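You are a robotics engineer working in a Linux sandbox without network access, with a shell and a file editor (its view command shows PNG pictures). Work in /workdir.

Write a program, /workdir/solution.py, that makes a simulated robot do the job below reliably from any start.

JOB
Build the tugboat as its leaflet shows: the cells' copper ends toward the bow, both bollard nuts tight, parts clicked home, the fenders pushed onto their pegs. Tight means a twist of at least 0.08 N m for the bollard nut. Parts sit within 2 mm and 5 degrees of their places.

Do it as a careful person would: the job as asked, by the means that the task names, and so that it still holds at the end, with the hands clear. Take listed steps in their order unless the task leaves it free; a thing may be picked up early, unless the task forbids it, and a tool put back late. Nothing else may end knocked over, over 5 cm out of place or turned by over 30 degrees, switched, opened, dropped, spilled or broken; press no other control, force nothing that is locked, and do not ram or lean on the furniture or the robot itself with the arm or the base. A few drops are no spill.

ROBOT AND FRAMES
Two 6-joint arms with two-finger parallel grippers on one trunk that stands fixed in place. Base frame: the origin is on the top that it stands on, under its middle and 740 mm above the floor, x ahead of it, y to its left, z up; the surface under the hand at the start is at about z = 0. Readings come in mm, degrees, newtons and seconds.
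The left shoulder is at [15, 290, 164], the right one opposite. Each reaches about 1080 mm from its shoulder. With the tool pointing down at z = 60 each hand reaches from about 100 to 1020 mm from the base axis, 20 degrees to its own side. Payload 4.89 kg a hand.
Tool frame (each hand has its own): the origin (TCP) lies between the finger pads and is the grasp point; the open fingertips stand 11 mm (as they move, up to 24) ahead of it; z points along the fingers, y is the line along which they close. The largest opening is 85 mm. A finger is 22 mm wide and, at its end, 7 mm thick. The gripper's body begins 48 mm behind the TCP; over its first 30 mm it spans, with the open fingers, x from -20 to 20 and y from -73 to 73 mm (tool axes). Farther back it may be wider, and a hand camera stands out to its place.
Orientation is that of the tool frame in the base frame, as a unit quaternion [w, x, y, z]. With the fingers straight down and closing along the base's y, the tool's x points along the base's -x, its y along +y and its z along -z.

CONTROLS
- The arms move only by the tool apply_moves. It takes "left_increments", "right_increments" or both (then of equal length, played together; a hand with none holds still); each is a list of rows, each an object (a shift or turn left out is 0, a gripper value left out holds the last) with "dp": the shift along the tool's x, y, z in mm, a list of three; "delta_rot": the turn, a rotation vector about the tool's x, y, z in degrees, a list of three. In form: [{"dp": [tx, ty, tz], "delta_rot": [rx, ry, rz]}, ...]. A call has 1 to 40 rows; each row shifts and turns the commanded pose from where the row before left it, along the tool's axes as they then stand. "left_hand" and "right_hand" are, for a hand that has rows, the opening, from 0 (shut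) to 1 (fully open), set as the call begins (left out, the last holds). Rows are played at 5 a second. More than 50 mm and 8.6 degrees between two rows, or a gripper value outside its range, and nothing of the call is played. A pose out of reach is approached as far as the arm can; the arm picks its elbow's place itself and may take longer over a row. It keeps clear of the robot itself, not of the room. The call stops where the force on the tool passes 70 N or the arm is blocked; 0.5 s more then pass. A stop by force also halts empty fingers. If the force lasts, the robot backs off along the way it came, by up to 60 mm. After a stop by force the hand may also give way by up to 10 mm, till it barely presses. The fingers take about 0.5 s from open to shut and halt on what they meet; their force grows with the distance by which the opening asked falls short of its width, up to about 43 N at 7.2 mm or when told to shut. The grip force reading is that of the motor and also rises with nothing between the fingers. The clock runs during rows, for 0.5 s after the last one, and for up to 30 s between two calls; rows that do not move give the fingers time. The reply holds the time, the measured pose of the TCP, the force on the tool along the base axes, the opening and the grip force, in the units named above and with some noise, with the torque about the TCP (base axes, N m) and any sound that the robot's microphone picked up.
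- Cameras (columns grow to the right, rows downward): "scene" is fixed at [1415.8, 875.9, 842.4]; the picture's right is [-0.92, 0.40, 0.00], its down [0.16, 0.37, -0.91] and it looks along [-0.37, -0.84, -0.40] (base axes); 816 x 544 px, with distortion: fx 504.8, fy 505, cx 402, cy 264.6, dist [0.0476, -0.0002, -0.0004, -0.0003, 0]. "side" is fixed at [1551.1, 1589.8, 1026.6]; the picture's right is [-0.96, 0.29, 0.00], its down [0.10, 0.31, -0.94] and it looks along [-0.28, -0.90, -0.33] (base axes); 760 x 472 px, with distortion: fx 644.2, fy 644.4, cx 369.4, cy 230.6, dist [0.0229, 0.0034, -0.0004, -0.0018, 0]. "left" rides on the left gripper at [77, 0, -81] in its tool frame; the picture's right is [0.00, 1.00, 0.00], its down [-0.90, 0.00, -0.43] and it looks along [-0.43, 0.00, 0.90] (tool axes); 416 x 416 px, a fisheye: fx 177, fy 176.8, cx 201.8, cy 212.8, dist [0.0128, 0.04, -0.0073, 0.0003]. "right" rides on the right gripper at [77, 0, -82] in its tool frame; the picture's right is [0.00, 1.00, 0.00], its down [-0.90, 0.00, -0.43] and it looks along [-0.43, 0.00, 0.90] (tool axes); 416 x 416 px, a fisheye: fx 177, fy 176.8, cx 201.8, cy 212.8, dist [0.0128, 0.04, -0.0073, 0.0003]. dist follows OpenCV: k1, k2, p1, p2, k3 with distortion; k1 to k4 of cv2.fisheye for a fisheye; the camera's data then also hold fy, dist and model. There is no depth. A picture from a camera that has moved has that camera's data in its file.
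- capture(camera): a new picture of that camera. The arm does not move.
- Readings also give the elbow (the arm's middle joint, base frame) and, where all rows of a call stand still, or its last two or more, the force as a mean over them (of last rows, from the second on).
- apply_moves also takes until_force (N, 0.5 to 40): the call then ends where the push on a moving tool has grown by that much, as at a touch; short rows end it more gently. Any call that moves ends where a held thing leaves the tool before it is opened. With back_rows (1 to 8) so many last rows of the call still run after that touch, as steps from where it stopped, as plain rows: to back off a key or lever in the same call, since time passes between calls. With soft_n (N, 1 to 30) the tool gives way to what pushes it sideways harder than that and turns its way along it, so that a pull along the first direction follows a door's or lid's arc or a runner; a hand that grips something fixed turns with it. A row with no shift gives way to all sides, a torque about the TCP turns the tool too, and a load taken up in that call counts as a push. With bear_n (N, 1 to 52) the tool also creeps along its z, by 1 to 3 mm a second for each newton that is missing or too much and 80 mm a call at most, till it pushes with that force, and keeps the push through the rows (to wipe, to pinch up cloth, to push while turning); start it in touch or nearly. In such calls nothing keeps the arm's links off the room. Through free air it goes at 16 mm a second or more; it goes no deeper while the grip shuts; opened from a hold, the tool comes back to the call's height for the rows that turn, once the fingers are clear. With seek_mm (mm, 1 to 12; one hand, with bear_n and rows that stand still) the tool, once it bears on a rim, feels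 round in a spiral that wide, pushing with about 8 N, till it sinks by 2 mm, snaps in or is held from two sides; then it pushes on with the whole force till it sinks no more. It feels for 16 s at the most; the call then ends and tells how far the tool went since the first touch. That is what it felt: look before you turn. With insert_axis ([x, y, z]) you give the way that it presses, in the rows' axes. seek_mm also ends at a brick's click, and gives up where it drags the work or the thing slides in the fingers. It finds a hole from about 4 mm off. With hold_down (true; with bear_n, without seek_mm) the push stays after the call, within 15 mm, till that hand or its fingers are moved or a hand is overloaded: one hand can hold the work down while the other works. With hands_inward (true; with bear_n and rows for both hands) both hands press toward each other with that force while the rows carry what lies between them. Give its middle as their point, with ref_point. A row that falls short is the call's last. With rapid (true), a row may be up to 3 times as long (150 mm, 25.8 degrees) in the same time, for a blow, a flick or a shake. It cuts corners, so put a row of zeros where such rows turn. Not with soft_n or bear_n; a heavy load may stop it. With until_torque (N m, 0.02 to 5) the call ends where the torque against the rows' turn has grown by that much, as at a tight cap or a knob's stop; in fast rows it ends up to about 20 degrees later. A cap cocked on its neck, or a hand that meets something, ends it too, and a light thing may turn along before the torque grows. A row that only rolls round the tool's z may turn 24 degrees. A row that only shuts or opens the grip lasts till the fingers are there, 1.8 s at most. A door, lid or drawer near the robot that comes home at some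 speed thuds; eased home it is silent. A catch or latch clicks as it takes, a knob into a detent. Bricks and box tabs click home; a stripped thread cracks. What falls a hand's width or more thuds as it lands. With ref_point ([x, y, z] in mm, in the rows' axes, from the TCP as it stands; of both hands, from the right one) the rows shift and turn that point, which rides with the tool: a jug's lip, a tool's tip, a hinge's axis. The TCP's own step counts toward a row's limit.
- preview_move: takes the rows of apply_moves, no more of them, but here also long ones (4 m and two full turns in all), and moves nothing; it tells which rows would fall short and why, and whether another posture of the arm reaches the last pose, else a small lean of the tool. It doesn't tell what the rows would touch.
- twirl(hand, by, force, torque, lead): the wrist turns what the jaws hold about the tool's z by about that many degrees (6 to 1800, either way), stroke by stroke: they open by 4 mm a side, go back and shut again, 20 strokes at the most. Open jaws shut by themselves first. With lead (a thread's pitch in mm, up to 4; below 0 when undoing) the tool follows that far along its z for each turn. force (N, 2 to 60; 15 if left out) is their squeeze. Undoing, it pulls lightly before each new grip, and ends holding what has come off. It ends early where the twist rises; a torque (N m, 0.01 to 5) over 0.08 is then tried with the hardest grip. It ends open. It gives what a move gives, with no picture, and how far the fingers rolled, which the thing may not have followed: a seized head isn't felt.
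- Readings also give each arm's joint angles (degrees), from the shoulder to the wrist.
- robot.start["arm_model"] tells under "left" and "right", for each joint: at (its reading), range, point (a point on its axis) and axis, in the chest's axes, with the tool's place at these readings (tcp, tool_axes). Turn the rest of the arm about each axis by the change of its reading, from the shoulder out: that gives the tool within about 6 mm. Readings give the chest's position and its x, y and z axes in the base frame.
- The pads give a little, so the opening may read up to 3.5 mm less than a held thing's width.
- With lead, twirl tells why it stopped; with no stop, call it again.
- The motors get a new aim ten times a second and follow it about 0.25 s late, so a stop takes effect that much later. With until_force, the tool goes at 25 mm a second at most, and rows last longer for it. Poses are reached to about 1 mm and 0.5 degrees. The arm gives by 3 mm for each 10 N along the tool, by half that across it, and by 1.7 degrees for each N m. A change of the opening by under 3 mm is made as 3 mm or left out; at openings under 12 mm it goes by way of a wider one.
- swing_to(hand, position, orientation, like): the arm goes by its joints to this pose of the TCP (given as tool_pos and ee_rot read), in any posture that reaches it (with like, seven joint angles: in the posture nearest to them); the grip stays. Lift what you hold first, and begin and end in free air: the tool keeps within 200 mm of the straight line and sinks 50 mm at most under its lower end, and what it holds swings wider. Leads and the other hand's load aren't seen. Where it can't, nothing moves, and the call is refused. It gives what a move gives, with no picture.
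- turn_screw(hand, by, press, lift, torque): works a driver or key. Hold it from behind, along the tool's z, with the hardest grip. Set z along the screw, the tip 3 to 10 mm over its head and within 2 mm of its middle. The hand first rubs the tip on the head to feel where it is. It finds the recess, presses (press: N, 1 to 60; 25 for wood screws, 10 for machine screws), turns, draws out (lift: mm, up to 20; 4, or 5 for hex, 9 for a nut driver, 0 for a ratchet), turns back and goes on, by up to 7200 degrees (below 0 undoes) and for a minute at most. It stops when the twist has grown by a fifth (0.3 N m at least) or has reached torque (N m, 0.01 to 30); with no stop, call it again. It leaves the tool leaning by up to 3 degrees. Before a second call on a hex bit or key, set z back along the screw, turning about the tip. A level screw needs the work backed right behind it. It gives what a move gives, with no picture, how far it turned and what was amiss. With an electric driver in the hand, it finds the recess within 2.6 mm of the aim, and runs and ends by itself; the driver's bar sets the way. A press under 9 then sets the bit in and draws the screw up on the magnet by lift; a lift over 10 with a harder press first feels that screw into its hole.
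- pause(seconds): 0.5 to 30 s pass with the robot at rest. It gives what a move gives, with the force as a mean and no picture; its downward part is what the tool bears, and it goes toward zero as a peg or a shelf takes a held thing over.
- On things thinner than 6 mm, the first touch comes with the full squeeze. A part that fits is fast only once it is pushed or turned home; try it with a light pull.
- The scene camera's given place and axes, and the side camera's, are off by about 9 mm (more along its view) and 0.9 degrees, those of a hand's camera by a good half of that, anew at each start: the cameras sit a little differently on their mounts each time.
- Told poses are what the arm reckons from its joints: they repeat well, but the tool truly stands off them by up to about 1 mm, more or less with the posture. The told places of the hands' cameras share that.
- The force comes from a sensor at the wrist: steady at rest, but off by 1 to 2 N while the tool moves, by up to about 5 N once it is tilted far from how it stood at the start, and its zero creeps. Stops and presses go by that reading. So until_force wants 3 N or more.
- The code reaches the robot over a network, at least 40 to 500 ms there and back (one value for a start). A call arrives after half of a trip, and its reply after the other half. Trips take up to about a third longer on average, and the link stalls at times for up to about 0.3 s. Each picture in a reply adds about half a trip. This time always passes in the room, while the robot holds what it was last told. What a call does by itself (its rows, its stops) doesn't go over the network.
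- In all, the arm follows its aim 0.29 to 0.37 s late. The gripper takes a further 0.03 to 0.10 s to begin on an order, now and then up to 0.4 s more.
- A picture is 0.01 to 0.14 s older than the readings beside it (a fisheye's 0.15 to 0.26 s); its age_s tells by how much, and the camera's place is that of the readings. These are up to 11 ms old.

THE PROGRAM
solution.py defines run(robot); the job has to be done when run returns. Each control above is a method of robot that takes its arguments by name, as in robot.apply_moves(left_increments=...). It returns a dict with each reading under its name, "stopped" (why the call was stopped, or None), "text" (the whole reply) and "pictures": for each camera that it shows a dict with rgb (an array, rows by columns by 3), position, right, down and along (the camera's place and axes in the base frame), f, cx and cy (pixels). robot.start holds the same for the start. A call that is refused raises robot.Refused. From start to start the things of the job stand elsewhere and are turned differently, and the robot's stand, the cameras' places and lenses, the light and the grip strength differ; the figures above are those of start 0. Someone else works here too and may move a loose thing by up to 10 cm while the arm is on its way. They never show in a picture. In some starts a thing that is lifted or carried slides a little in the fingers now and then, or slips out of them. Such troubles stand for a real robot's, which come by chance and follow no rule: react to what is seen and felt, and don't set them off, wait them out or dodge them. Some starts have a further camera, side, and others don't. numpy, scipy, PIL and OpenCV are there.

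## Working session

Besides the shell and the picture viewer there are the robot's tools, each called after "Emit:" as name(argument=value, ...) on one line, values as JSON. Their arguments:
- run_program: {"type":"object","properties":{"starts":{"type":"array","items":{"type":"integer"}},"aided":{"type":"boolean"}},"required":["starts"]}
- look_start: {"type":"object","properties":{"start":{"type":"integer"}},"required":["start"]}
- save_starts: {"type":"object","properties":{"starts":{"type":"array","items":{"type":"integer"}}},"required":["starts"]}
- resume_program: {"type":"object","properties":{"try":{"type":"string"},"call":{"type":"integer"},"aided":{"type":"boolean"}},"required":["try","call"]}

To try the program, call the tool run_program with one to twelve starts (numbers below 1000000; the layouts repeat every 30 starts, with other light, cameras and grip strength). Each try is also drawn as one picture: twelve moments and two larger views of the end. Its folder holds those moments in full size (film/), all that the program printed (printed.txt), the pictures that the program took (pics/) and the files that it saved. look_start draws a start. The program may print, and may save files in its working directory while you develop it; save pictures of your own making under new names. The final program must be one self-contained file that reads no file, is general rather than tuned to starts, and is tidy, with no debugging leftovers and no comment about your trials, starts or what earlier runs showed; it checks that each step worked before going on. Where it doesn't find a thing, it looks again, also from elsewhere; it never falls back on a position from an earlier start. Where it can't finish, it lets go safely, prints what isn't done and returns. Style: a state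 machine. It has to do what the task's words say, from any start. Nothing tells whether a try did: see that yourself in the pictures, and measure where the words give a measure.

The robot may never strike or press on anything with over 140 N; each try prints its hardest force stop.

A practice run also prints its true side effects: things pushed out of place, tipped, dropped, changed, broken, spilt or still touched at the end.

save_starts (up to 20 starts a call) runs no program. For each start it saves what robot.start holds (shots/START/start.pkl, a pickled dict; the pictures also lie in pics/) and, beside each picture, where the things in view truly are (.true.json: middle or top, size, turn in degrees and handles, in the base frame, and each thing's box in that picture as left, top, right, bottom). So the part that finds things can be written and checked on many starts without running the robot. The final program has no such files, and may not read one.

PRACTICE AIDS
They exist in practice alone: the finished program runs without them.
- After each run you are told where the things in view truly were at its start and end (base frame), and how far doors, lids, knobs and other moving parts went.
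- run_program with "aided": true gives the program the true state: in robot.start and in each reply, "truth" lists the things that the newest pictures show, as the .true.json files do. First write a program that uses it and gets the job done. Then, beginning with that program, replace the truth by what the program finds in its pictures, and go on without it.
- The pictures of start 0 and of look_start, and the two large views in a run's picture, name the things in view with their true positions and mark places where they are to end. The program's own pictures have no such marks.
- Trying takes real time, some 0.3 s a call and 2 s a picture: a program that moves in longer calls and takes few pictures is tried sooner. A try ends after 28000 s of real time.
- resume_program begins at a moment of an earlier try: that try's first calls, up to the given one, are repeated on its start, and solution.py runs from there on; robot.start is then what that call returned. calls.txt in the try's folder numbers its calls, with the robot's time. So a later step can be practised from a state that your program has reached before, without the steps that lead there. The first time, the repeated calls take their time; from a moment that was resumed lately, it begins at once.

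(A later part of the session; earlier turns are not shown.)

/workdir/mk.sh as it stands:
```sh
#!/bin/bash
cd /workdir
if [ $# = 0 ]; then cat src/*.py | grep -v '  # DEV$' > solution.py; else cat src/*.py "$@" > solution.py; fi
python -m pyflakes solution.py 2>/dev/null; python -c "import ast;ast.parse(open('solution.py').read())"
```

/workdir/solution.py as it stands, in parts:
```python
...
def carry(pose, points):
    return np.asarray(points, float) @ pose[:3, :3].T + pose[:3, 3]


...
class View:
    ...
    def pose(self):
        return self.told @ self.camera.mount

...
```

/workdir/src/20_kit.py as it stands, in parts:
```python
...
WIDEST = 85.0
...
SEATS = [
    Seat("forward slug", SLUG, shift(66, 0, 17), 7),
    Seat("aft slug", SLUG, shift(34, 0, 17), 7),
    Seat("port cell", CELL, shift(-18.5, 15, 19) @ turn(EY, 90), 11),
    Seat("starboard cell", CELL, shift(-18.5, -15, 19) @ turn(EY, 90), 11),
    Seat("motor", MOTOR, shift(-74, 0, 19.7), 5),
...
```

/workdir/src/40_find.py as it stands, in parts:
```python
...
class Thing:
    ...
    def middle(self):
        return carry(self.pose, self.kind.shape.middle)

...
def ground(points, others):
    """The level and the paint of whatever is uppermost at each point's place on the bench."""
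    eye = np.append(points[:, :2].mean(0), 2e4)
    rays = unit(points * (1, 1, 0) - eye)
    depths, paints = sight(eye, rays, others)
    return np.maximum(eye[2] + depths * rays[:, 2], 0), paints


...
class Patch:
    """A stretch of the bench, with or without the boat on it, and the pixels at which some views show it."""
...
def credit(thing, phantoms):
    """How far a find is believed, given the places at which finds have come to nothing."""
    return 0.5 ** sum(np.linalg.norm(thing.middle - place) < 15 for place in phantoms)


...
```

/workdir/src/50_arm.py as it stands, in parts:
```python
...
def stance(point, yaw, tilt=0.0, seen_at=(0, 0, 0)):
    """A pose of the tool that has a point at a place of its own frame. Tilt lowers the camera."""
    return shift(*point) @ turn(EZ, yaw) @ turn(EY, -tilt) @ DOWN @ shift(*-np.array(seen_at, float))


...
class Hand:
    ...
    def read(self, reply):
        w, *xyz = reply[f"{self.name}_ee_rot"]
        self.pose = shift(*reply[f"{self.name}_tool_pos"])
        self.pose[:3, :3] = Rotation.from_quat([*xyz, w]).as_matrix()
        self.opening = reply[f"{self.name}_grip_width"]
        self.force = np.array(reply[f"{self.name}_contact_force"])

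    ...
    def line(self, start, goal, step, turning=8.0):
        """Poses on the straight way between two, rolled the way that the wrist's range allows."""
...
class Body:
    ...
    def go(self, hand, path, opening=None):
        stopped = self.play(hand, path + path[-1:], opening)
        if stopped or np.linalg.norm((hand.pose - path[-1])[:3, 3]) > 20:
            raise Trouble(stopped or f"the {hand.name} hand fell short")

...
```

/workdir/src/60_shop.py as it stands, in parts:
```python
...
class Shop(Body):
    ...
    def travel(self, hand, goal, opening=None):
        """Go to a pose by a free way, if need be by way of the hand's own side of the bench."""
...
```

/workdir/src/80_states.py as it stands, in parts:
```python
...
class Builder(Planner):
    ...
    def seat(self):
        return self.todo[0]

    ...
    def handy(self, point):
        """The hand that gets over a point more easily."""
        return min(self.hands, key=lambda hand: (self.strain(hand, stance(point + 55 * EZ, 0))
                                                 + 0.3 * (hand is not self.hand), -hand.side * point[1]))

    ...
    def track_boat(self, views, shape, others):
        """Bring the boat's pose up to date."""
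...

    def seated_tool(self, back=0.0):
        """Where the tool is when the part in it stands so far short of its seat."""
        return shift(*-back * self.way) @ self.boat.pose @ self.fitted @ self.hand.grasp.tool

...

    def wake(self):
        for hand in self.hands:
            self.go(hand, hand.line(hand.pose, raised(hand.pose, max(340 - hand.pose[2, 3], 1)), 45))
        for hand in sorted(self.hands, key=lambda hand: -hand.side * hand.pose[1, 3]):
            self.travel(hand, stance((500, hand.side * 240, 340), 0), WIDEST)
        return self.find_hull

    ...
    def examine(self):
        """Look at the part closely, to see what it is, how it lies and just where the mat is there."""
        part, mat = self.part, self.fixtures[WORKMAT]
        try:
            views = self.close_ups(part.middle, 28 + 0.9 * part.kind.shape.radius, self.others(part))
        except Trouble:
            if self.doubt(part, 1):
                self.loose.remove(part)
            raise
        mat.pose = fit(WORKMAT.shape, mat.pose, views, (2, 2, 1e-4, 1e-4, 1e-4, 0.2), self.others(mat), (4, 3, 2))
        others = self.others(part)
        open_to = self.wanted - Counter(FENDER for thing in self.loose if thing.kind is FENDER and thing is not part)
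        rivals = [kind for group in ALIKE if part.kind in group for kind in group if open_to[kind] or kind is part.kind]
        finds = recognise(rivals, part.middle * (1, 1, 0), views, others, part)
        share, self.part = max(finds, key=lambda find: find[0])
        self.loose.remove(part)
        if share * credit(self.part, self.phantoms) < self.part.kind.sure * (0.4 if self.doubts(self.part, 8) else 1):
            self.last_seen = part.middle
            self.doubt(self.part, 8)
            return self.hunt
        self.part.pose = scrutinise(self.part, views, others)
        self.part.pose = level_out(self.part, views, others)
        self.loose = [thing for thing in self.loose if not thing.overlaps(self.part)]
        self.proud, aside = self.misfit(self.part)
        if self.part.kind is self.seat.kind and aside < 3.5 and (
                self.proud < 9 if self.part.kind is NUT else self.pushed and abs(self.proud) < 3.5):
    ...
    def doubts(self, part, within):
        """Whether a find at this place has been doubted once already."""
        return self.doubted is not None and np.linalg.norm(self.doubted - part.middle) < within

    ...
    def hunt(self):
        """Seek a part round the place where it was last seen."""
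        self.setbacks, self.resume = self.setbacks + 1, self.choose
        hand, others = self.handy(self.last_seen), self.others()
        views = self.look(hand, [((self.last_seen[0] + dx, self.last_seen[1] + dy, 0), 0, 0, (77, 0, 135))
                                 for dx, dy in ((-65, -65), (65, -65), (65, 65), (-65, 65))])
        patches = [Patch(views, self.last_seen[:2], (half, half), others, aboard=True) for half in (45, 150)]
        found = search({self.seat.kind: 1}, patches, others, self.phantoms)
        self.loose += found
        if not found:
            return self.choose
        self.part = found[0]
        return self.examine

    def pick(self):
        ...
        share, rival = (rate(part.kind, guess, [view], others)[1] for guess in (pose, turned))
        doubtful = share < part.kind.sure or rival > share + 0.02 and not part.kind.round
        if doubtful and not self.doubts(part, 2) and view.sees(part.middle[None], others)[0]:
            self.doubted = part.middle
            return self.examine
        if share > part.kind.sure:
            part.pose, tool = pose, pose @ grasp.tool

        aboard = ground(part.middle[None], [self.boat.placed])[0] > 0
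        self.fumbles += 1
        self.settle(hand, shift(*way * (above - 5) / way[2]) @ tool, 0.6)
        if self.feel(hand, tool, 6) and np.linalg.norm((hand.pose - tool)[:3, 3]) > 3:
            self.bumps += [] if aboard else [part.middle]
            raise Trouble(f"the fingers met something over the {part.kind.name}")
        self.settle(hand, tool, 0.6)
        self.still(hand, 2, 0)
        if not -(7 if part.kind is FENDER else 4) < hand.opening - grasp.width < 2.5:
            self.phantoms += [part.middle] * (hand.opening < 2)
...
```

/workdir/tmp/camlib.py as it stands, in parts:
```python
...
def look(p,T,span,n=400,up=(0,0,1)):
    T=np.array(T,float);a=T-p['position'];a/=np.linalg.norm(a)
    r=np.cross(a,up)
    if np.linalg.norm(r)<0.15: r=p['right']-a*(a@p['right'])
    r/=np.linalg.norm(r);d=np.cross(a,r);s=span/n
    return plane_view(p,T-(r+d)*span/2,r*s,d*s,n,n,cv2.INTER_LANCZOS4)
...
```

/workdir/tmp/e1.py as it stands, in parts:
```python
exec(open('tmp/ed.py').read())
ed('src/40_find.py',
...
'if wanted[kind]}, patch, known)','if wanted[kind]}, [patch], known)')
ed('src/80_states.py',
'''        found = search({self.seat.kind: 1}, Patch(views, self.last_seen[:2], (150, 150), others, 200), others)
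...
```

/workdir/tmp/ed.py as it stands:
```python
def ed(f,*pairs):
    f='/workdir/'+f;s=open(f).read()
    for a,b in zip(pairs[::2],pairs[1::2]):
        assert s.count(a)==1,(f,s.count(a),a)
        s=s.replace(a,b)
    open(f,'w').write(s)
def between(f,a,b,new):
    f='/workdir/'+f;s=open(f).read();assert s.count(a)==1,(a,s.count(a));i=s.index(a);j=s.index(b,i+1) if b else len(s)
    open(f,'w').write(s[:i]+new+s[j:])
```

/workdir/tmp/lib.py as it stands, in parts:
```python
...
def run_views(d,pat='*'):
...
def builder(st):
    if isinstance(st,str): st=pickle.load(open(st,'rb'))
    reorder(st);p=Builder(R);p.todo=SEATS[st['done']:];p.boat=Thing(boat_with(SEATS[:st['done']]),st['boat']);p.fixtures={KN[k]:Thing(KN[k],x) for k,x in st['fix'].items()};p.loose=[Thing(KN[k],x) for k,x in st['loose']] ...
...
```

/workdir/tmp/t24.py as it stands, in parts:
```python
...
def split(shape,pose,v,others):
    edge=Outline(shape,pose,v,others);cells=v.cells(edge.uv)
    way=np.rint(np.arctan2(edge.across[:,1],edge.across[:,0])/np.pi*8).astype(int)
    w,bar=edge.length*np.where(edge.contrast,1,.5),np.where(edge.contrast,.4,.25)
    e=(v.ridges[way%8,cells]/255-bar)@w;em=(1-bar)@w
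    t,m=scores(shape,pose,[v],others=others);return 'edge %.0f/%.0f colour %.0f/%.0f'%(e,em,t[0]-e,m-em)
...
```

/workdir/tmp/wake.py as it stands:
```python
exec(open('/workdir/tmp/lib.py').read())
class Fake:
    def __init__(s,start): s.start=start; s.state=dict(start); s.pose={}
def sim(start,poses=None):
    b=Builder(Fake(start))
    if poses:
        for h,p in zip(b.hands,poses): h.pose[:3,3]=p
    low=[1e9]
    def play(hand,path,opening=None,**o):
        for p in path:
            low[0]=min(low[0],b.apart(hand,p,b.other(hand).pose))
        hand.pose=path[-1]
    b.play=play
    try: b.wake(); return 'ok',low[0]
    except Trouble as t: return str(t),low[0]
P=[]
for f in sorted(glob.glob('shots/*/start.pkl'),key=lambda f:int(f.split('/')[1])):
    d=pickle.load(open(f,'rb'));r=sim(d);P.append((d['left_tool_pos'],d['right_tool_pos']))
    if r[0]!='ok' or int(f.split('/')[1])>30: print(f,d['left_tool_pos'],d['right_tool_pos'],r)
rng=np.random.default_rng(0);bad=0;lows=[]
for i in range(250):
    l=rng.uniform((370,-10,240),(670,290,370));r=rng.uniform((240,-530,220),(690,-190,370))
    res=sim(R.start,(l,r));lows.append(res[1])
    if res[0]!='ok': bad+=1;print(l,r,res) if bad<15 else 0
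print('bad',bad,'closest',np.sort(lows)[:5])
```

```bash
cd /workdir && export OMP_NUM_THREADS=1 OPENBLAS_NUM_THREADS=1; cp -r src tmp/src_038; python - <<'E'
exec(open('tmp/ed.py').read())
ed('src/80_states.py',
'''    def wake(self):
        for hand in self.hands:''','''    def wake(self):
        """Lift the hands clear of the bench and bring each to its own side, the outer one first."""
        for hand in self.hands:''',
'''            self.travel(hand, stance((500, hand.side * 240, 340), 0), WIDEST)
''','''            self.go(hand, hand.line(hand.pose, stance((500, hand.side * 240, 340), 0), 45), WIDEST)
''',
'''    def seated_tool(self, back=0.0):''','''    def aboard(self, point):
        return bool(ground(point[None], [self.boat.placed])[0] > 0)

    def mind_boat(self, views, point):
        """Bring the boat's pose up to date from views of a point, if that is on it and they show enough."""
        if self.aboard(point):
            with contextlib.suppress(Strayed):
                self.track_boat(views, self.boat.kind.shape, self.others(self.boat))

    def in_service(self, part):
        """Whether a find is a part that has been fitted already."""
        places = [Thing(seat.kind, self.boat.pose @ seat.pose) for seat in SEATS if seat not in self.todo]
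        return any(place.kind is part.kind and np.linalg.norm(place.middle - part.middle) < 10 for place in places)

    def seated_tool(self, back=0.0):''',
'''self.others(mat), (4, 3, 2))
        others = self.others(part)
''','''self.others(mat), (4, 3, 2))
        self.mind_boat(views, part.middle)
        others = self.others(part)
''',
'''        if share * credit(self.part, self.phantoms) < self.part.kind.sure * (0.4 if self.doubts(self.part, 8) else 1):
''','''        share *= credit(self.part, self.phantoms) * (not self.in_service(self.part))
        if share < self.part.kind.sure * (0.4 if self.doubts(self.part, 8) else 1):
''',
'''        hand, others = self.handy(self.last_seen), self.others()
        views = self.look(hand, [((self.last_seen[0] + dx, self.last_seen[1] + dy, 0), 0, 0, (77, 0, 135))
                                 for dx, dy in ((-65, -65), (65, -65), (65, 65), (-65, 65))])
''','''        (x, y, _), hand = self.last_seen, self.handy(self.last_seen)
        views = self.look(hand, [((x + dx, y + dy, 0), 0, 0, (77, 0, 135))
                                 for dx, dy in ((-65, -65), (65, -65), (65, 65), (-65, 65))])
        self.mind_boat(views, self.last_seen)
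        others = self.others()
''',
'''Patch(views, self.last_seen[:2], (half, half)''','''Patch(views, (x, y), (half, half)''',
'''        aboard = ground(part.middle[None], [self.boat.placed])[0] > 0
''','''        aboard = self.aboard(part.middle)
''')
E
timeout 200 python tmp/wake.py | tail -4; sed -n 140,230p src/30_view.py; grep -n "'state'\|state=" dev/hook.py | head
```

```text
shots/364/start.pkl [601.5, 85.3, 290.9] [279.5, -269.8, 335.4] ('ok', np.float64(193.47003597393046))
shots/375/start.pkl [558.9, 50.1, 271.8] [317.1, -224.6, 233.1] ('ok', np.float64(146.19995417048096))
shots/394/start.pkl [474.4, 20.0, 277.2] [371.4, -295.1, 352.1] ('ok', np.float64(109.81133078001392))
bad 0 closest [63.4  84.22 85.12 90.33 90.42]

    def colours(self):
        """Each pixel's column in the table of densities."""
        index = 0
        for values, axis in zip(self.features(), COLOUR_AXES):
            cell = np.clip(np.rint((values - axis[0]) / (axis[1] - axis[0])), 0, len(axis) - 1)
            index = index * len(axis) + cell.astype(np.int32)
        return index.ravel()

    def ridges(self):
        """For each of a few directions and each pixel, how surely an edge is crossed there."""
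        du, dv = (cv2.Sobel(self.smooth, cv2.CV_32F, *d, scale=0.125) for d in ((1, 0), (0, 1)))
        uu, uv, vv = ((a * b).sum(2) for a, b in ((du, du), (du, dv), (dv, dv)))
        maps = []
        for c, s in circle((0, 0), 1, 2 * self.WAYS)[:self.WAYS].astype(np.float32):
            over = np.maximum(c * c * uu + 2 * c * s * uv + s * s * vv, 0)
            steep = np.sqrt(over) - 0.8 * np.sqrt(np.maximum(uu + vv - over, 0))
            maps.append((255 * sureness(np.maximum(steep, 0) / self.level)).astype(np.uint8).ravel())
        return np.array(maps)

    def rays(self):
        """The directions, in the camera's frame, of every other pixel of every other row."""
        v, u = np.mgrid[:self.level.shape[0]:2, :self.level.shape[1]:2] + 0.5
        flat = (np.column_stack([u.ravel(), v.ravel()]) - self.centre) / self.focal
        thetas = np.linspace(0, 1.5, 100)
        theta = np.interp(np.linalg.norm(flat, axis=1), self._bent(thetas), thetas)[:, None]
        return np.hstack([unit(flat) * np.sin(theta), np.cos(theta)]).astype(np.float32)

    def backdrop(self, others):
        """For each pixel, how far off the known (shape, pose) pairs are, and their paint."""
        others = [*others, *self.carried]
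        keys = [(shape, (inverse(pose) @ self.pose).tobytes()) for shape, pose in others]
        if self.drawn is None or self.drawn[0] != keys:
            depths, paints = np.full(len(self.rays), np.inf, np.float32), np.full(len(self.rays), NOTHING, np.uint8)
            for key, (shape, pose) in zip(keys, others):
                if key not in self.layers:
                    depth, paint = sight(np.zeros(3), self.rays, [(shape, inverse(self.pose) @ pose)])
                    met = np.flatnonzero(np.isfinite(depth)).astype(np.int32)
                    self.layers[key] = met, depth[met].astype(np.float32), paint[met].astype(np.uint8)
                met, depth, paint = self.layers[key]
                first = depth < depths[met]
                depths[met[first]], paints[met[first]] = depth[first], paint[first]
            rows, columns = self.level.shape
            self.drawn = keys, *(a.reshape(rows // 2, columns // 2).repeat(2, 0).repeat(2, 1).ravel()
                                 for a in (depths, paints))
        return self.drawn[1:]

    def sees(self, points, others):
        """Which points are shown and not behind any of the known things."""
        depths = self.backdrop(others)[0][self.cells(self.pixels(points))]
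        return self.shows(points) & (depths > np.linalg.norm(points - self.eye, axis=1) - 4)

    def odds(self, paints, cells, others):
        """How much the pixels speak for these paints rather than for what is known to be there."""
        table, colours, behind = densities(), self.colours[cells], self.backdrop(others)[1][cells]
        paints = np.where((paints == STEEL) & (behind == BLUE), MIRRORED, paints)
        otherwise = 0.7 * table[behind, colours] + 0.3 * table[NOTHING, colours]
        return np.log(np.minimum(table[paints, colours] / otherwise, 12) + 0.1)

    def bare(self, others):
        """Which pixels should show nothing but plain mat or bench."""
        paints = self.backdrop(others)[1].reshape(self.level.shape)
        return ((cv2.morphologyEx(paints, cv2.MORPH_GRADIENT, np.ones((7, 7))) == 0) & (paints <= BENCH)).ravel()

    def cells(self, uv):
        """Flat indices of the nearest pixels."""
        rows, columns = self.level.shape
        whole = (uv + 0.5).astype(np.int32)
        return np.clip(whole[..., 1], 0, rows - 1) * columns + np.clip(whole[..., 0], 0, columns - 1)

    def find_edges(self, uv, across, reach):
        """How far along its normal the picture's edge lies from each pixel, and how sure that is."""
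        steps = np.arange(-reach - 1.5, reach + 1.6, 0.5)
        places = uv[:, None] + across[:, None] * steps[:, None]
        beside = np.column_stack([across[:, 1], -across[:, 0]])[:, None]
        left, middle, right = (sample(self.smooth, places + k * beside) for k in (-1, 0, 1))
        profile = (left + 2 * middle + right) / 4
        over = np.linalg.norm(profile[:, 4:] - profile[:, :-4], axis=-1) / 2
        steep = np.maximum(over - 0.3 * np.linalg.norm(right - left, axis=-1)[:, 2:-2], 0)
        peak = (steep[:, 1:-1] >= steep[:, :-2]) & (steep[:, 1:-1] > steep[:, 2:])
        strength = steep[:, 1:-1] / sample(self.level, uv)[:, None]
        merit = peak * np.sqrt(strength) * np.exp(-0.5 * (steps[3:-3] / (0.7 * reach)) ** 2)
        best, rows = merit.argmax(1), np.arange(len(uv))
        before, at, after = (steep[rows, best + k] for k in range(3))
        fine = 0.5 * (before - after) / np.minimum(before - 2 * at + after, -1e-6)
        return steps[best + 3] + 0.5 * np.clip(fine, -1, 1), peak[rows, best] * sureness(strength[rows, best])


17:    q['state'] = dict(_dump(self), mount=hand.camera.mount, cast=hand.camera.cast, load=hand.load and (hand.load.kind.name, hand.load.pose))
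```

```bash
cd /workdir && cat src/70_plan.py
```

```text
# ---------------------------------------------------------------------------------------------
# Choosing how to hold a part
# ---------------------------------------------------------------------------------------------

STEEPEST = 56.0
DETOUR, TURN_OVER, AGAIN = 14.0, 40.0, 10.0
OPEN_TO_LEAVE = 6


@dataclass(eq=False)
class Grasp:
    """The tool's pose in a part's frame, the fingers' width on it and before, and its riskiness."""
    tool: np.ndarray
    width: int
    opening: int
    cost: float = 0.0


@functools.lru_cache(maxsize=None)
def grasps(kind):
    found = []
    for (point, axis, width), sign in itertools.product(kind.grips, (1, -1)):
        frame, across = shift(*point), np.roll(axis, 1)
        frame[:3, :3] = np.column_stack([np.cross(sign * axis, across), sign * axis, across])
        by_ends = kind.round and axis is EZ
        for degrees in np.arange(0, 15 if by_ends else 360, 7.5):
            turned = frame @ turn(EY, degrees)
            for depth, aside, spare in itertools.product((3, 4.5, 7, 11), (0, 4, -4, 7, -7), (12, 6)):
                cost = 10 / depth + 0.04 * aside ** 2 + 0.5 * (12 - spare) + 3 * by_ends
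                found.append(Grasp(turned @ shift(aside, 0, depth - tip_lead(width)), width, width + spare, cost))
    return found


def leaning(poses, options, most=STEEPEST):
    """The cost of the tool's lean, for each pose of a part and each grasp."""
    upward = np.array(poses)[:, 2, :3] @ np.array([grasp.tool[:3, 2] for grasp in options]).T
    degrees = np.degrees(np.arccos(np.clip(-upward, -1, 1)))
    return np.where(degrees <= most, 0.05 * degrees + 0.0015 * degrees ** 2, np.inf)


def lowest(poses, options):
    """How high the lowest fingertip corner stands, for each pose of a part and each grasp."""
    tips = np.array([[(x, y * (grasp.width / 2 + 4), tip_lead(grasp.width), 1) for x in (-11, 11) for y in (-1, 1)]
                     for grasp in options])
    tools = [grasp.tool for grasp in options]
    return np.einsum("pi,gij,gkj->pgk", np.array(poses)[:, 2], tools, tips, optimize=True).min(2)


def lack(room):
    """The cost of having so little room."""
    return np.where(room > -0.5, 1.5 * np.maximum(3 - room, 0) ** 2, np.inf)


def fall(rests, options):
    """From how high a part has to be let go for the fingers to keep off the mat, and the cost."""
    height = np.maximum(3 - lowest(rests, options), 0)
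    return height, np.where(height < 7.5, height, np.inf) + leaning(rests, options)


def detours(seat):
    """Each way to lay a part down, with the cost of the quarter turns that it then still needs."""
    kind, found = seat.kind, []
    for down in kind.downs:
        rest = resting(kind, down, 0)
        up = min((guise[2, :3] for guise in guises(kind, seat.pose)), key=lambda up: angle(rest[2, :3], up))
        hinged = kind.round or any(abs(axis @ up) + abs(axis @ rest[2, :3]) < 0.3 for _, axis, _ in kind.grips)
        found.append((DETOUR + TURN_OVER * (round(angle(rest[2, :3], up) / 90) + (not hinged)), guises(kind, rest)))
    return found


def outlook(seat, pose, floor):
    """For each grasp of a lying part, the least costs of taking it so, of then seating it and of laying it down."""
    options, poses = grasps(seat.kind), guises(seat.kind, pose)
    picks = (leaning(poses, options) + lack(lowest(poses, options) - floor)).min(0)
    direct = leaning(guises(seat.kind, seat.pose), options, seat.lean).min(0)
    later = np.min([cost + fall(rests, options)[1].min(0) for cost, rests in detours(seat)], axis=0)
    return picks + [grasp.cost for grasp in options], direct, later


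def sequels(seat, rest):
    """A few unlike grasps that best get a part on from the way that it lies."""
    picks, *onward = outlook(seat, rest, 0)
    costs, found = picks + np.minimum(*onward), {}
    for index in np.argsort(costs)[:np.count_nonzero(costs < costs.min() + 12)]:
        grasp = grasps(seat.kind)[index]
        found.setdefault(tuple(np.round(2 * grasp.tool[:3, :3]).ravel()), grasp)
    return list(found.values())[:4]


def squeeze(tool, width, opening, way, others):
    """The cost of the room that the hand lacks at a pose and on its way there."""
    room = min(3.0, carry(tool, gripper(width).corners)[:, 2].min())
    for wide, back in ((width, 0), (opening, 0), (opening, 12), (opening, 35)):
        if room > -0.5:
            room = min(room, gap(gripper(wide), shift(*-back * way) @ tool, others, 3))
    return float(lack(room))


class Planner(Shop):
    """Weighs hands, grasps and places against each other."""

    def __init__(self, robot):
        super().__init__(robot)
        self.shunned, self.bumps, self.known_backings = [], [], {}
        self.laid = 0

    def strain(self, hand, tool):
        """The cost of a pose to an arm. Poses like one that led to trouble cost more."""
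        room = self.arm_gap(hand, tool)
        if room < 4:
            return np.inf
        failures = sum(who is hand and np.linalg.norm((tool - old)[:3, 3]) < 30
                       and np.linalg.norm(spin(inverse(old) @ tool)) < 25 for who, old in self.shunned)
        across = -hand.side * tool[1, 3]
        return max(0.0, 15 - room) + 0.004 * max(0.0, across) + 0.05 * max(0.0, across - 200) + 8 * failures

    def easiest(self, hand, grasp, poses, limit, hindrance, most=STEEPEST):
        """Of some poses of a part, the one at which a hand holds it most easily, with the cost."""
        leans, best = leaning(poses, [grasp], most)[:, 0], (np.inf, None)
        tools = [pose @ grasp.tool for pose in poses]
        costs = [lean + self.strain(hand, tool) if lean < limit else np.inf for lean, tool in zip(leans, tools)]
        for index in np.argsort(costs, kind="stable"):
            if costs[index] >= min(limit, best[0]) - 0.05:
                break
            cost = costs[index] + hindrance(poses[index], tools[index])
            if cost < min(limit, best[0]):
                best = cost, poses[index]
        return best

    def picking(self, hand, grasp, part, limit):
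        others = self.others(part)

        def hindrance(pose, tool):
            if gap(gripper(grasp.opening), tool, [part.placed], 2) < 1.5:
                return np.inf
            return squeeze(tool, grasp.width, grasp.opening, way_in(tool), others) + 12 * abs(tool[2, 1])

        return self.easiest(hand, grasp, guises(part.kind, part.pose), limit, hindrance)

    def seating(self, hand, grasp, seat, others, limit):
        way = self.boat.pose[:3, :3] @ seat.way

        def hindrance(pose, tool):
            cost = squeeze(tool, grasp.width, grasp.width + OPEN_TO_LEAVE, way, others)
            return cost + self.backing(hand, tool, seat)[0] if seat.kind is FENDER and cost < limit else cost

        return self.easiest(hand, grasp, guises(seat.kind, self.boat.pose @ seat.pose), limit, hindrance, seat.lean)

    def backings(self, helper, seat):
        """The poses in which a hand's shut fingers back the peg opposite a fender's, with their costs."""
        key = helper, seat, self.boat.pose.tobytes(), self.fixtures[LEAFLET].pose.tobytes()
        if key not in self.known_backings:
            peg = self.boat.pose @ shift(*seat.pose[:3, 3] * (1, 0, 1) + (PEG_END + 1) * seat.way - EZ)
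            tips = gripper(0).corners[gripper(0).corners[:, 2] > tip_lead(0) - 11]
            found = self.known_backings[key] = []
            for tilt, lean, roll in itertools.product((5, 15, 25), (-20, 0, 20, 40), (0, 90, 180, 270)):
                tool = turn(EY, helper.side * lean) @ stance((0, 0, 0), heading(-seat.way), tilt) @ turn(EZ, roll)
                out = carry(tool, tips) @ seat.way
                pose = peg @ tool @ shift(*-tips[out < out.min() + 0.3].mean(0))
                cost = self.strain(helper, pose) + 0.02 * (tilt + abs(lean))
                if cost < np.inf and gap(gripper(0), pose, self.others(*self.loose), 1) > 0:
                    found.append((cost + float(lack(gap(gripper(0), raised(pose, 25), self.others(), 3))), pose))
            found.sort(key=lambda backing: backing[0])
        return self.known_backings[key]

    def backing(self, hand, tool, seat):
        """The best pose for the other hand to back the boat in while a fender is pushed on, with its cost."""
        best = np.inf, None
        for cost, pose in self.backings(self.other(hand), seat):
            if cost < best[0]:
                room = min(self.apart(hand, tool, pose), self.apart(hand, raised(tool, 30), pose))
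                cost += 0.5 * max(0.0, 25 - room)
                best = (cost, pose) if room > 8 and cost < best[0] else best
        return best

    def free_spots(self, hand, near, others):
        """The roomiest places on the mat that a hand gets to easily: near a point at first, then near the boat."""
        near = self.boat.pose[:3, 3] if self.laid else near
        ticks = [np.arange(-half - 6, half + 9, 6) for half in MAT_HALF]
        points = carry(self.fixtures[WORKMAT].pose, list(itertools.product(*ticks, [0.0])))
        free = np.abs(ground(points, others)[0] - MAT_TOP) < 0.7
        for bump in self.bumps:
            free &= np.linalg.norm((points - bump)[:, :2], axis=1) > 35
        room = 6 * cv2.distanceTransform(free.reshape(len(ticks[0]), -1).astype(np.uint8), cv2.DIST_L2, 5).ravel()
        merit, spots = np.minimum(room, 60) - 0.04 * np.linalg.norm(points - near, axis=1), []
        merit[room < 20] = -np.inf
        while len(spots) < 4 and merit.max() > -np.inf:
            spot = points[merit.argmax()]
            merit[np.linalg.norm(points - spot, axis=1) < 45] = -np.inf
            if self.strain(hand, stance(spot + 30 * EZ, 0)) < 1:
                spots.append(spot)
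        return spots

    def retaking(self, part, options):
        """The cost of taking a part that has been laid down, with the easiest of some grasps."""
        least = TURN_OVER - DETOUR
        for grasp, hand in itertools.product(options, self.hands):
            least = min(least, self.picking(hand, grasp, part, least)[0])
        return least

    def laying(self, hand, grasp, seat, spots, others, limit, foresee=False):
        """The best place and way to lay a part down, so as to take it anew."""
        def hindrance(pose, tool):
            if abs(tool[2, 1]) > 0.2 or any(gap(seat.kind.shape, raised(pose, by), others, 5) < 4.5 for by in (6, 30)):
                return np.inf
            cost = squeeze(tool, grasp.width, grasp.width + OPEN_TO_LEAVE, -EZ, others)
            if foresee and cost < np.inf:
                cost += self.retaking(Thing(seat.kind, raised(pose, -height)), options)
            return cost

        best = np.inf, None
        for cost, rests in sorted(detours(seat), key=lambda detour: detour[0]):
            heights, costs = (column[:, 0] for column in fall(rests, [grasp]))
            height, rest = heights[costs.argmin()], rests[costs.argmin()]
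            options = sequels(seat, rest) if foresee else []
            for rank, spot in enumerate(spots):
                extra = cost + height + 0.3 * rank + AGAIN * self.laid
                if extra - height + costs.min() < min(limit, best[0]):
                    poses = [shift(*spot + height * EZ) @ turn(EZ, yaw) @ rest for yaw in range(0, 360, 30)]
                    own, pose = self.easiest(hand, grasp, poses, min(limit, best[0]) - extra, hindrance)
                    best = best if pose is None else (extra + own, pose)
        return best

    def choose_grasp(self, part, seat):
        """The hand, the grasp and the part's matching pose that get it to its seat most easily, or None."""
        options, others = grasps(part.kind), self.others(part)
        around = part.middle + np.insert(circle((0, 0), 12, 8), 2, 0, axis=1)
        floor = min(carry(part.pose, part.kind.shape.corners)[:, 2].min(), ground(around, others)[0].min())
        picks, direct, later = outlook(seat, part.pose, floor)
        spots = {hand: self.free_spots(hand, part.middle, others) for hand in self.hands}
        hands = sorted(self.hands, key=lambda hand: -hand.side * part.middle[1])
        bounds = np.concatenate([picks + direct, picks + later + AGAIN * self.laid])
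        best, plan = 150.0 + AGAIN * self.laid, None
        for index in np.argsort(bounds):
            if bounds[index] > best - 0.3:
                break
            grasp, onward = options[index % len(options)], bounds[index] - picks[index % len(options)]
            for hand in hands:
                cost, pose = self.picking(hand, grasp, part, best - grasp.cost - onward)
                left = best - grasp.cost - cost
                if pose is not None:
                    cost += grasp.cost + (self.seating(hand, grasp, seat, others, left) if index < len(options) else
                                          self.laying(hand, grasp, seat, spots[hand], others, left))[0]
                if cost < best:
                    best, plan = cost, (hand, grasp, pose)
        return plan

    def way_out(self, part):
        """The level direction away from what stands closest to a part, or else toward the mat's middle."""
        shape, ticks = part.kind.shape, np.linspace(-1, 1, 31) * (part.kind.shape.radius + 25)
        points = part.middle + list(itertools.product(ticks, ticks, [0.0]))
        walls = points[ground(points, self.others(part))[0] > carry(part.pose, shape.corners)[:, 2].min() + 3]
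        weights = (3 + np.maximum(shape.distance(carry(inverse(part.pose), walls)), 0)) ** -3.0
        inward = unit(self.fixtures[WORKMAT].pose[:3, 3] - part.middle)
        return unit((weights @ unit(part.middle - walls) + 1e-3 * inward) * (1, 1, 0))

    def nudging(self, part):
        """The hand, the pose and the stroke with which shut fingers get a part clear of what hems it in.

        They push it from behind or, where there is no room for that, roll it by its top, short of the bench's edge.
        """
        shape, others, out = part.kind.shape, self.others(part), heading(self.way_out(part))
        top = np.append(part.middle[:2], ground(part.middle[None], [part.placed])[0])
        best, plan = np.inf, None
        for swerve in (0, -40, 40, -80, 80):
            frame = shift(*top) @ turn(EZ, out + swerve)
            outward, _, _, beyond = (inverse(self.fixtures[BENCHTOP].pose) @ frame)[0]
            longest = max((-beyond - 18) / max(outward, 0.01), 10)
            if gap(shape, shift(*12 * frame[:3, 0] + 2 * EZ) @ part.pose, others, 2) < 0 and swerve:
                continue
            x, y, z = carry(inverse(frame) @ part.pose, shape.cloud).T
            tries = [(-sink, roll, x[(abs(y) < 13) & (z > -sink - 1)].min() - half, sink, 22)
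                     for roll, half in ((0, 13), (90, 10), (180, 13), (270, 10)) for sink in (6, 3.5)]
            tries += [(12, roll, -back, 4, 14 + 2 * back) for roll in (0, 180) for back in (4, 0, -3) if not swerve]
            for hand, tilt, (cost, roll, start, sink, stroke) in itertools.product(self.hands, (0, -15, 15), tries):
                tool, stroke = frame @ stance((start, 0, -sink), roll, tilt, (0, 0, tip_lead(0))), min(stroke, longest)
                cost += 0.3 * abs(swerve) + 0.2 * (abs(tilt) - stroke) + self.strain(hand, tool)
                for share in (0, 1):
                    if cost < best:
                        cost += lack(gap(gripper(0), shift(*share * stroke * frame[:3, 0]) @ tool, others, 3))
                if cost < best:
                    best, plan = cost, (hand, tool, stroke * frame[:3, 0])
        if plan is None:
            raise Trouble(f"no way to take the {part.kind.name}")
        return plan
```

```bash
cd /workdir && export OMP_NUM_THREADS=1 OPENBLAS_NUM_THREADS=1; python - <<'E'
exec(open('tmp/ed.py').read())
ed('src/80_states.py','''        if self.aboard(point):
            with''','''        if views and self.aboard(point):
            with''')
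E
cat > tmp/mind2.py <<'E'
exec(open('/workdir/tmp/lib.py').read())
run='038_start113'
for pat,name in (('10[0-2]*examine','examine'),('09[6-9]*hunt','hunt'),('04[89]*examine','examine')):
    V=run_views(run,pat);p=builder(V[0].state);p.hand=p.right
    b0=p.boat.pose.copy()
    p.close_ups=lambda *a,**k:V; p.look=lambda *a,**k:V
    if name=='examine':
        p.part=p.loose[-1];nxt=p.examine()
    else:
        p.last_seen=np.array([427.6,-93.9,26.2]);nxt=p.hunt()
    print(pat,'boat',b0[:2,3],'->',p.boat.pose[:2,3],nxt.__name__,p.part and (p.part.kind.name,p.part.middle,p.in_service(p.part)),flush=True)
E
timeout 200 python tmp/mind2.py; ./mk.sh; python tmp/names.py; awk 'length>120' solution.py; grep -n -i "DEV\|truth\|open(" solution.py; md5sum solution.py; wc solution.py; diff tmp/solution_035.py solution.py | grep -c '^[<>]'; ls dev/resume.txt 2>/dev/null
```

```text
10[0-2]*examine boat [461.75 -61.54] -> [461.48 -68.93] hunt ('slug', array([460.49,  -3.57,  48.08]), False)
09[6-9]*hunt boat [461.75 -61.54] -> [461.59 -69.03] examine ('slug', array([430.67, -95.81,  33.02]), False)
04[89]*examine boat [458.71 -60.  ] -> [458.18 -60.75] hunt ('slug', array([422.52, -85.69,  33.52]), False)
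unused run
unused def run
attr? FIELD 570
attr? WAYS 600
attr? WAYS 600
b8ed283b43f99e7631d17d775c83305b  solution.py
  2416  15211 123474 solution.py
154
```

```bash
cd /workdir && export OMP_NUM_THREADS=1 OPENBLAS_NUM_THREADS=1; cat > tmp/mind3.py <<'E'
exec(open('/workdir/tmp/lib.py').read())
for run,ix in [(a.split(':')[0],int(a.split(':')[1])) for a in sys.argv[1:]]:
    V=[v for i in range(ix,ix+3) for v in run_views(run,f'{i:03d}*examine')]
    out=[]
    for minded in (False,True):
        p=builder(V[0].state);p.hand=p.right;p.close_ups=lambda *a,**k:V
        if not minded: p.mind_boat=lambda *a:None
        pt=carry(V[0].tool,(5,0,45));p.part=min(p.loose,key=lambda t:np.linalg.norm(t.middle-pt));nxt=p.examine()
        T=[np.array(t['centre']) for v in V for t in (v.truth or []) if 'centre' in t]
        out.append((nxt.__name__,p.part.kind.name,p.part.middle.round(1).tolist(),round(float(min(np.linalg.norm(t-p.part.middle) for t in T)),1) if T else None))
    print(run,ix,out,flush=True)
E
(timeout 150 python tmp/mind3.py 038_start113:48 038_start98:43 038_start93:43 038_start93:101 > tmp/m1.txt 2>&1 &  timeout 150 python tmp/mind3.py 038_start107:44 038_start117:43 038_start97:44 038_start113:212 > tmp/m2.txt 2>&1; wait); cat tmp/m1.txt tmp/m2.txt; cp solution.py tmp/solution_039.py; cp -r src tmp/src_039
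```

```text
038_start113 48 [('pick', 'slug', [423.6, -82.4, 31.2], 0.6), ('pick', 'slug', [425.1, -83.0, 30.9], 1.5)]
038_start98 43 [('pick', 'slug', [435.4, -53.2, 24.7], 1.0), ('pick', 'slug', [435.4, -53.2, 24.8], 1.0)]
038_start93 43 [('pick', 'slug', [457.6, 55.4, 25.6], 0.9), ('pick', 'slug', [457.6, 55.4, 25.5], 0.9)]
038_start93 101 [('pick', 'motor', [485.6, -83.1, 27.9], 0.5), ('pick', 'motor', [485.5, -83.1, 28.0], 0.5)]
038_start107 44 [('pick', 'slug', [446.2, 74.8, 28.4], 0.6), ('pick', 'slug', [445.9, 75.0, 28.6], 0.4)]
038_start117 43 [('pick', 'slug', [432.7, -16.6, 24.4], 1.5), ('pick', 'slug', [432.7, -16.6, 24.6], 1.4)]
038_start97 44 [('pick', 'slug', [430.1, 88.5, 25.3], 0.9), ('pick', 'slug', [430.1, 88.5, 25.4], 0.8)]
038_start113 212 [('pick', 'motor', [449.2, -137.5, 33.3], 0.9), ('pick', 'motor', [449.2, -137.5, 33.4], 0.8)]
```

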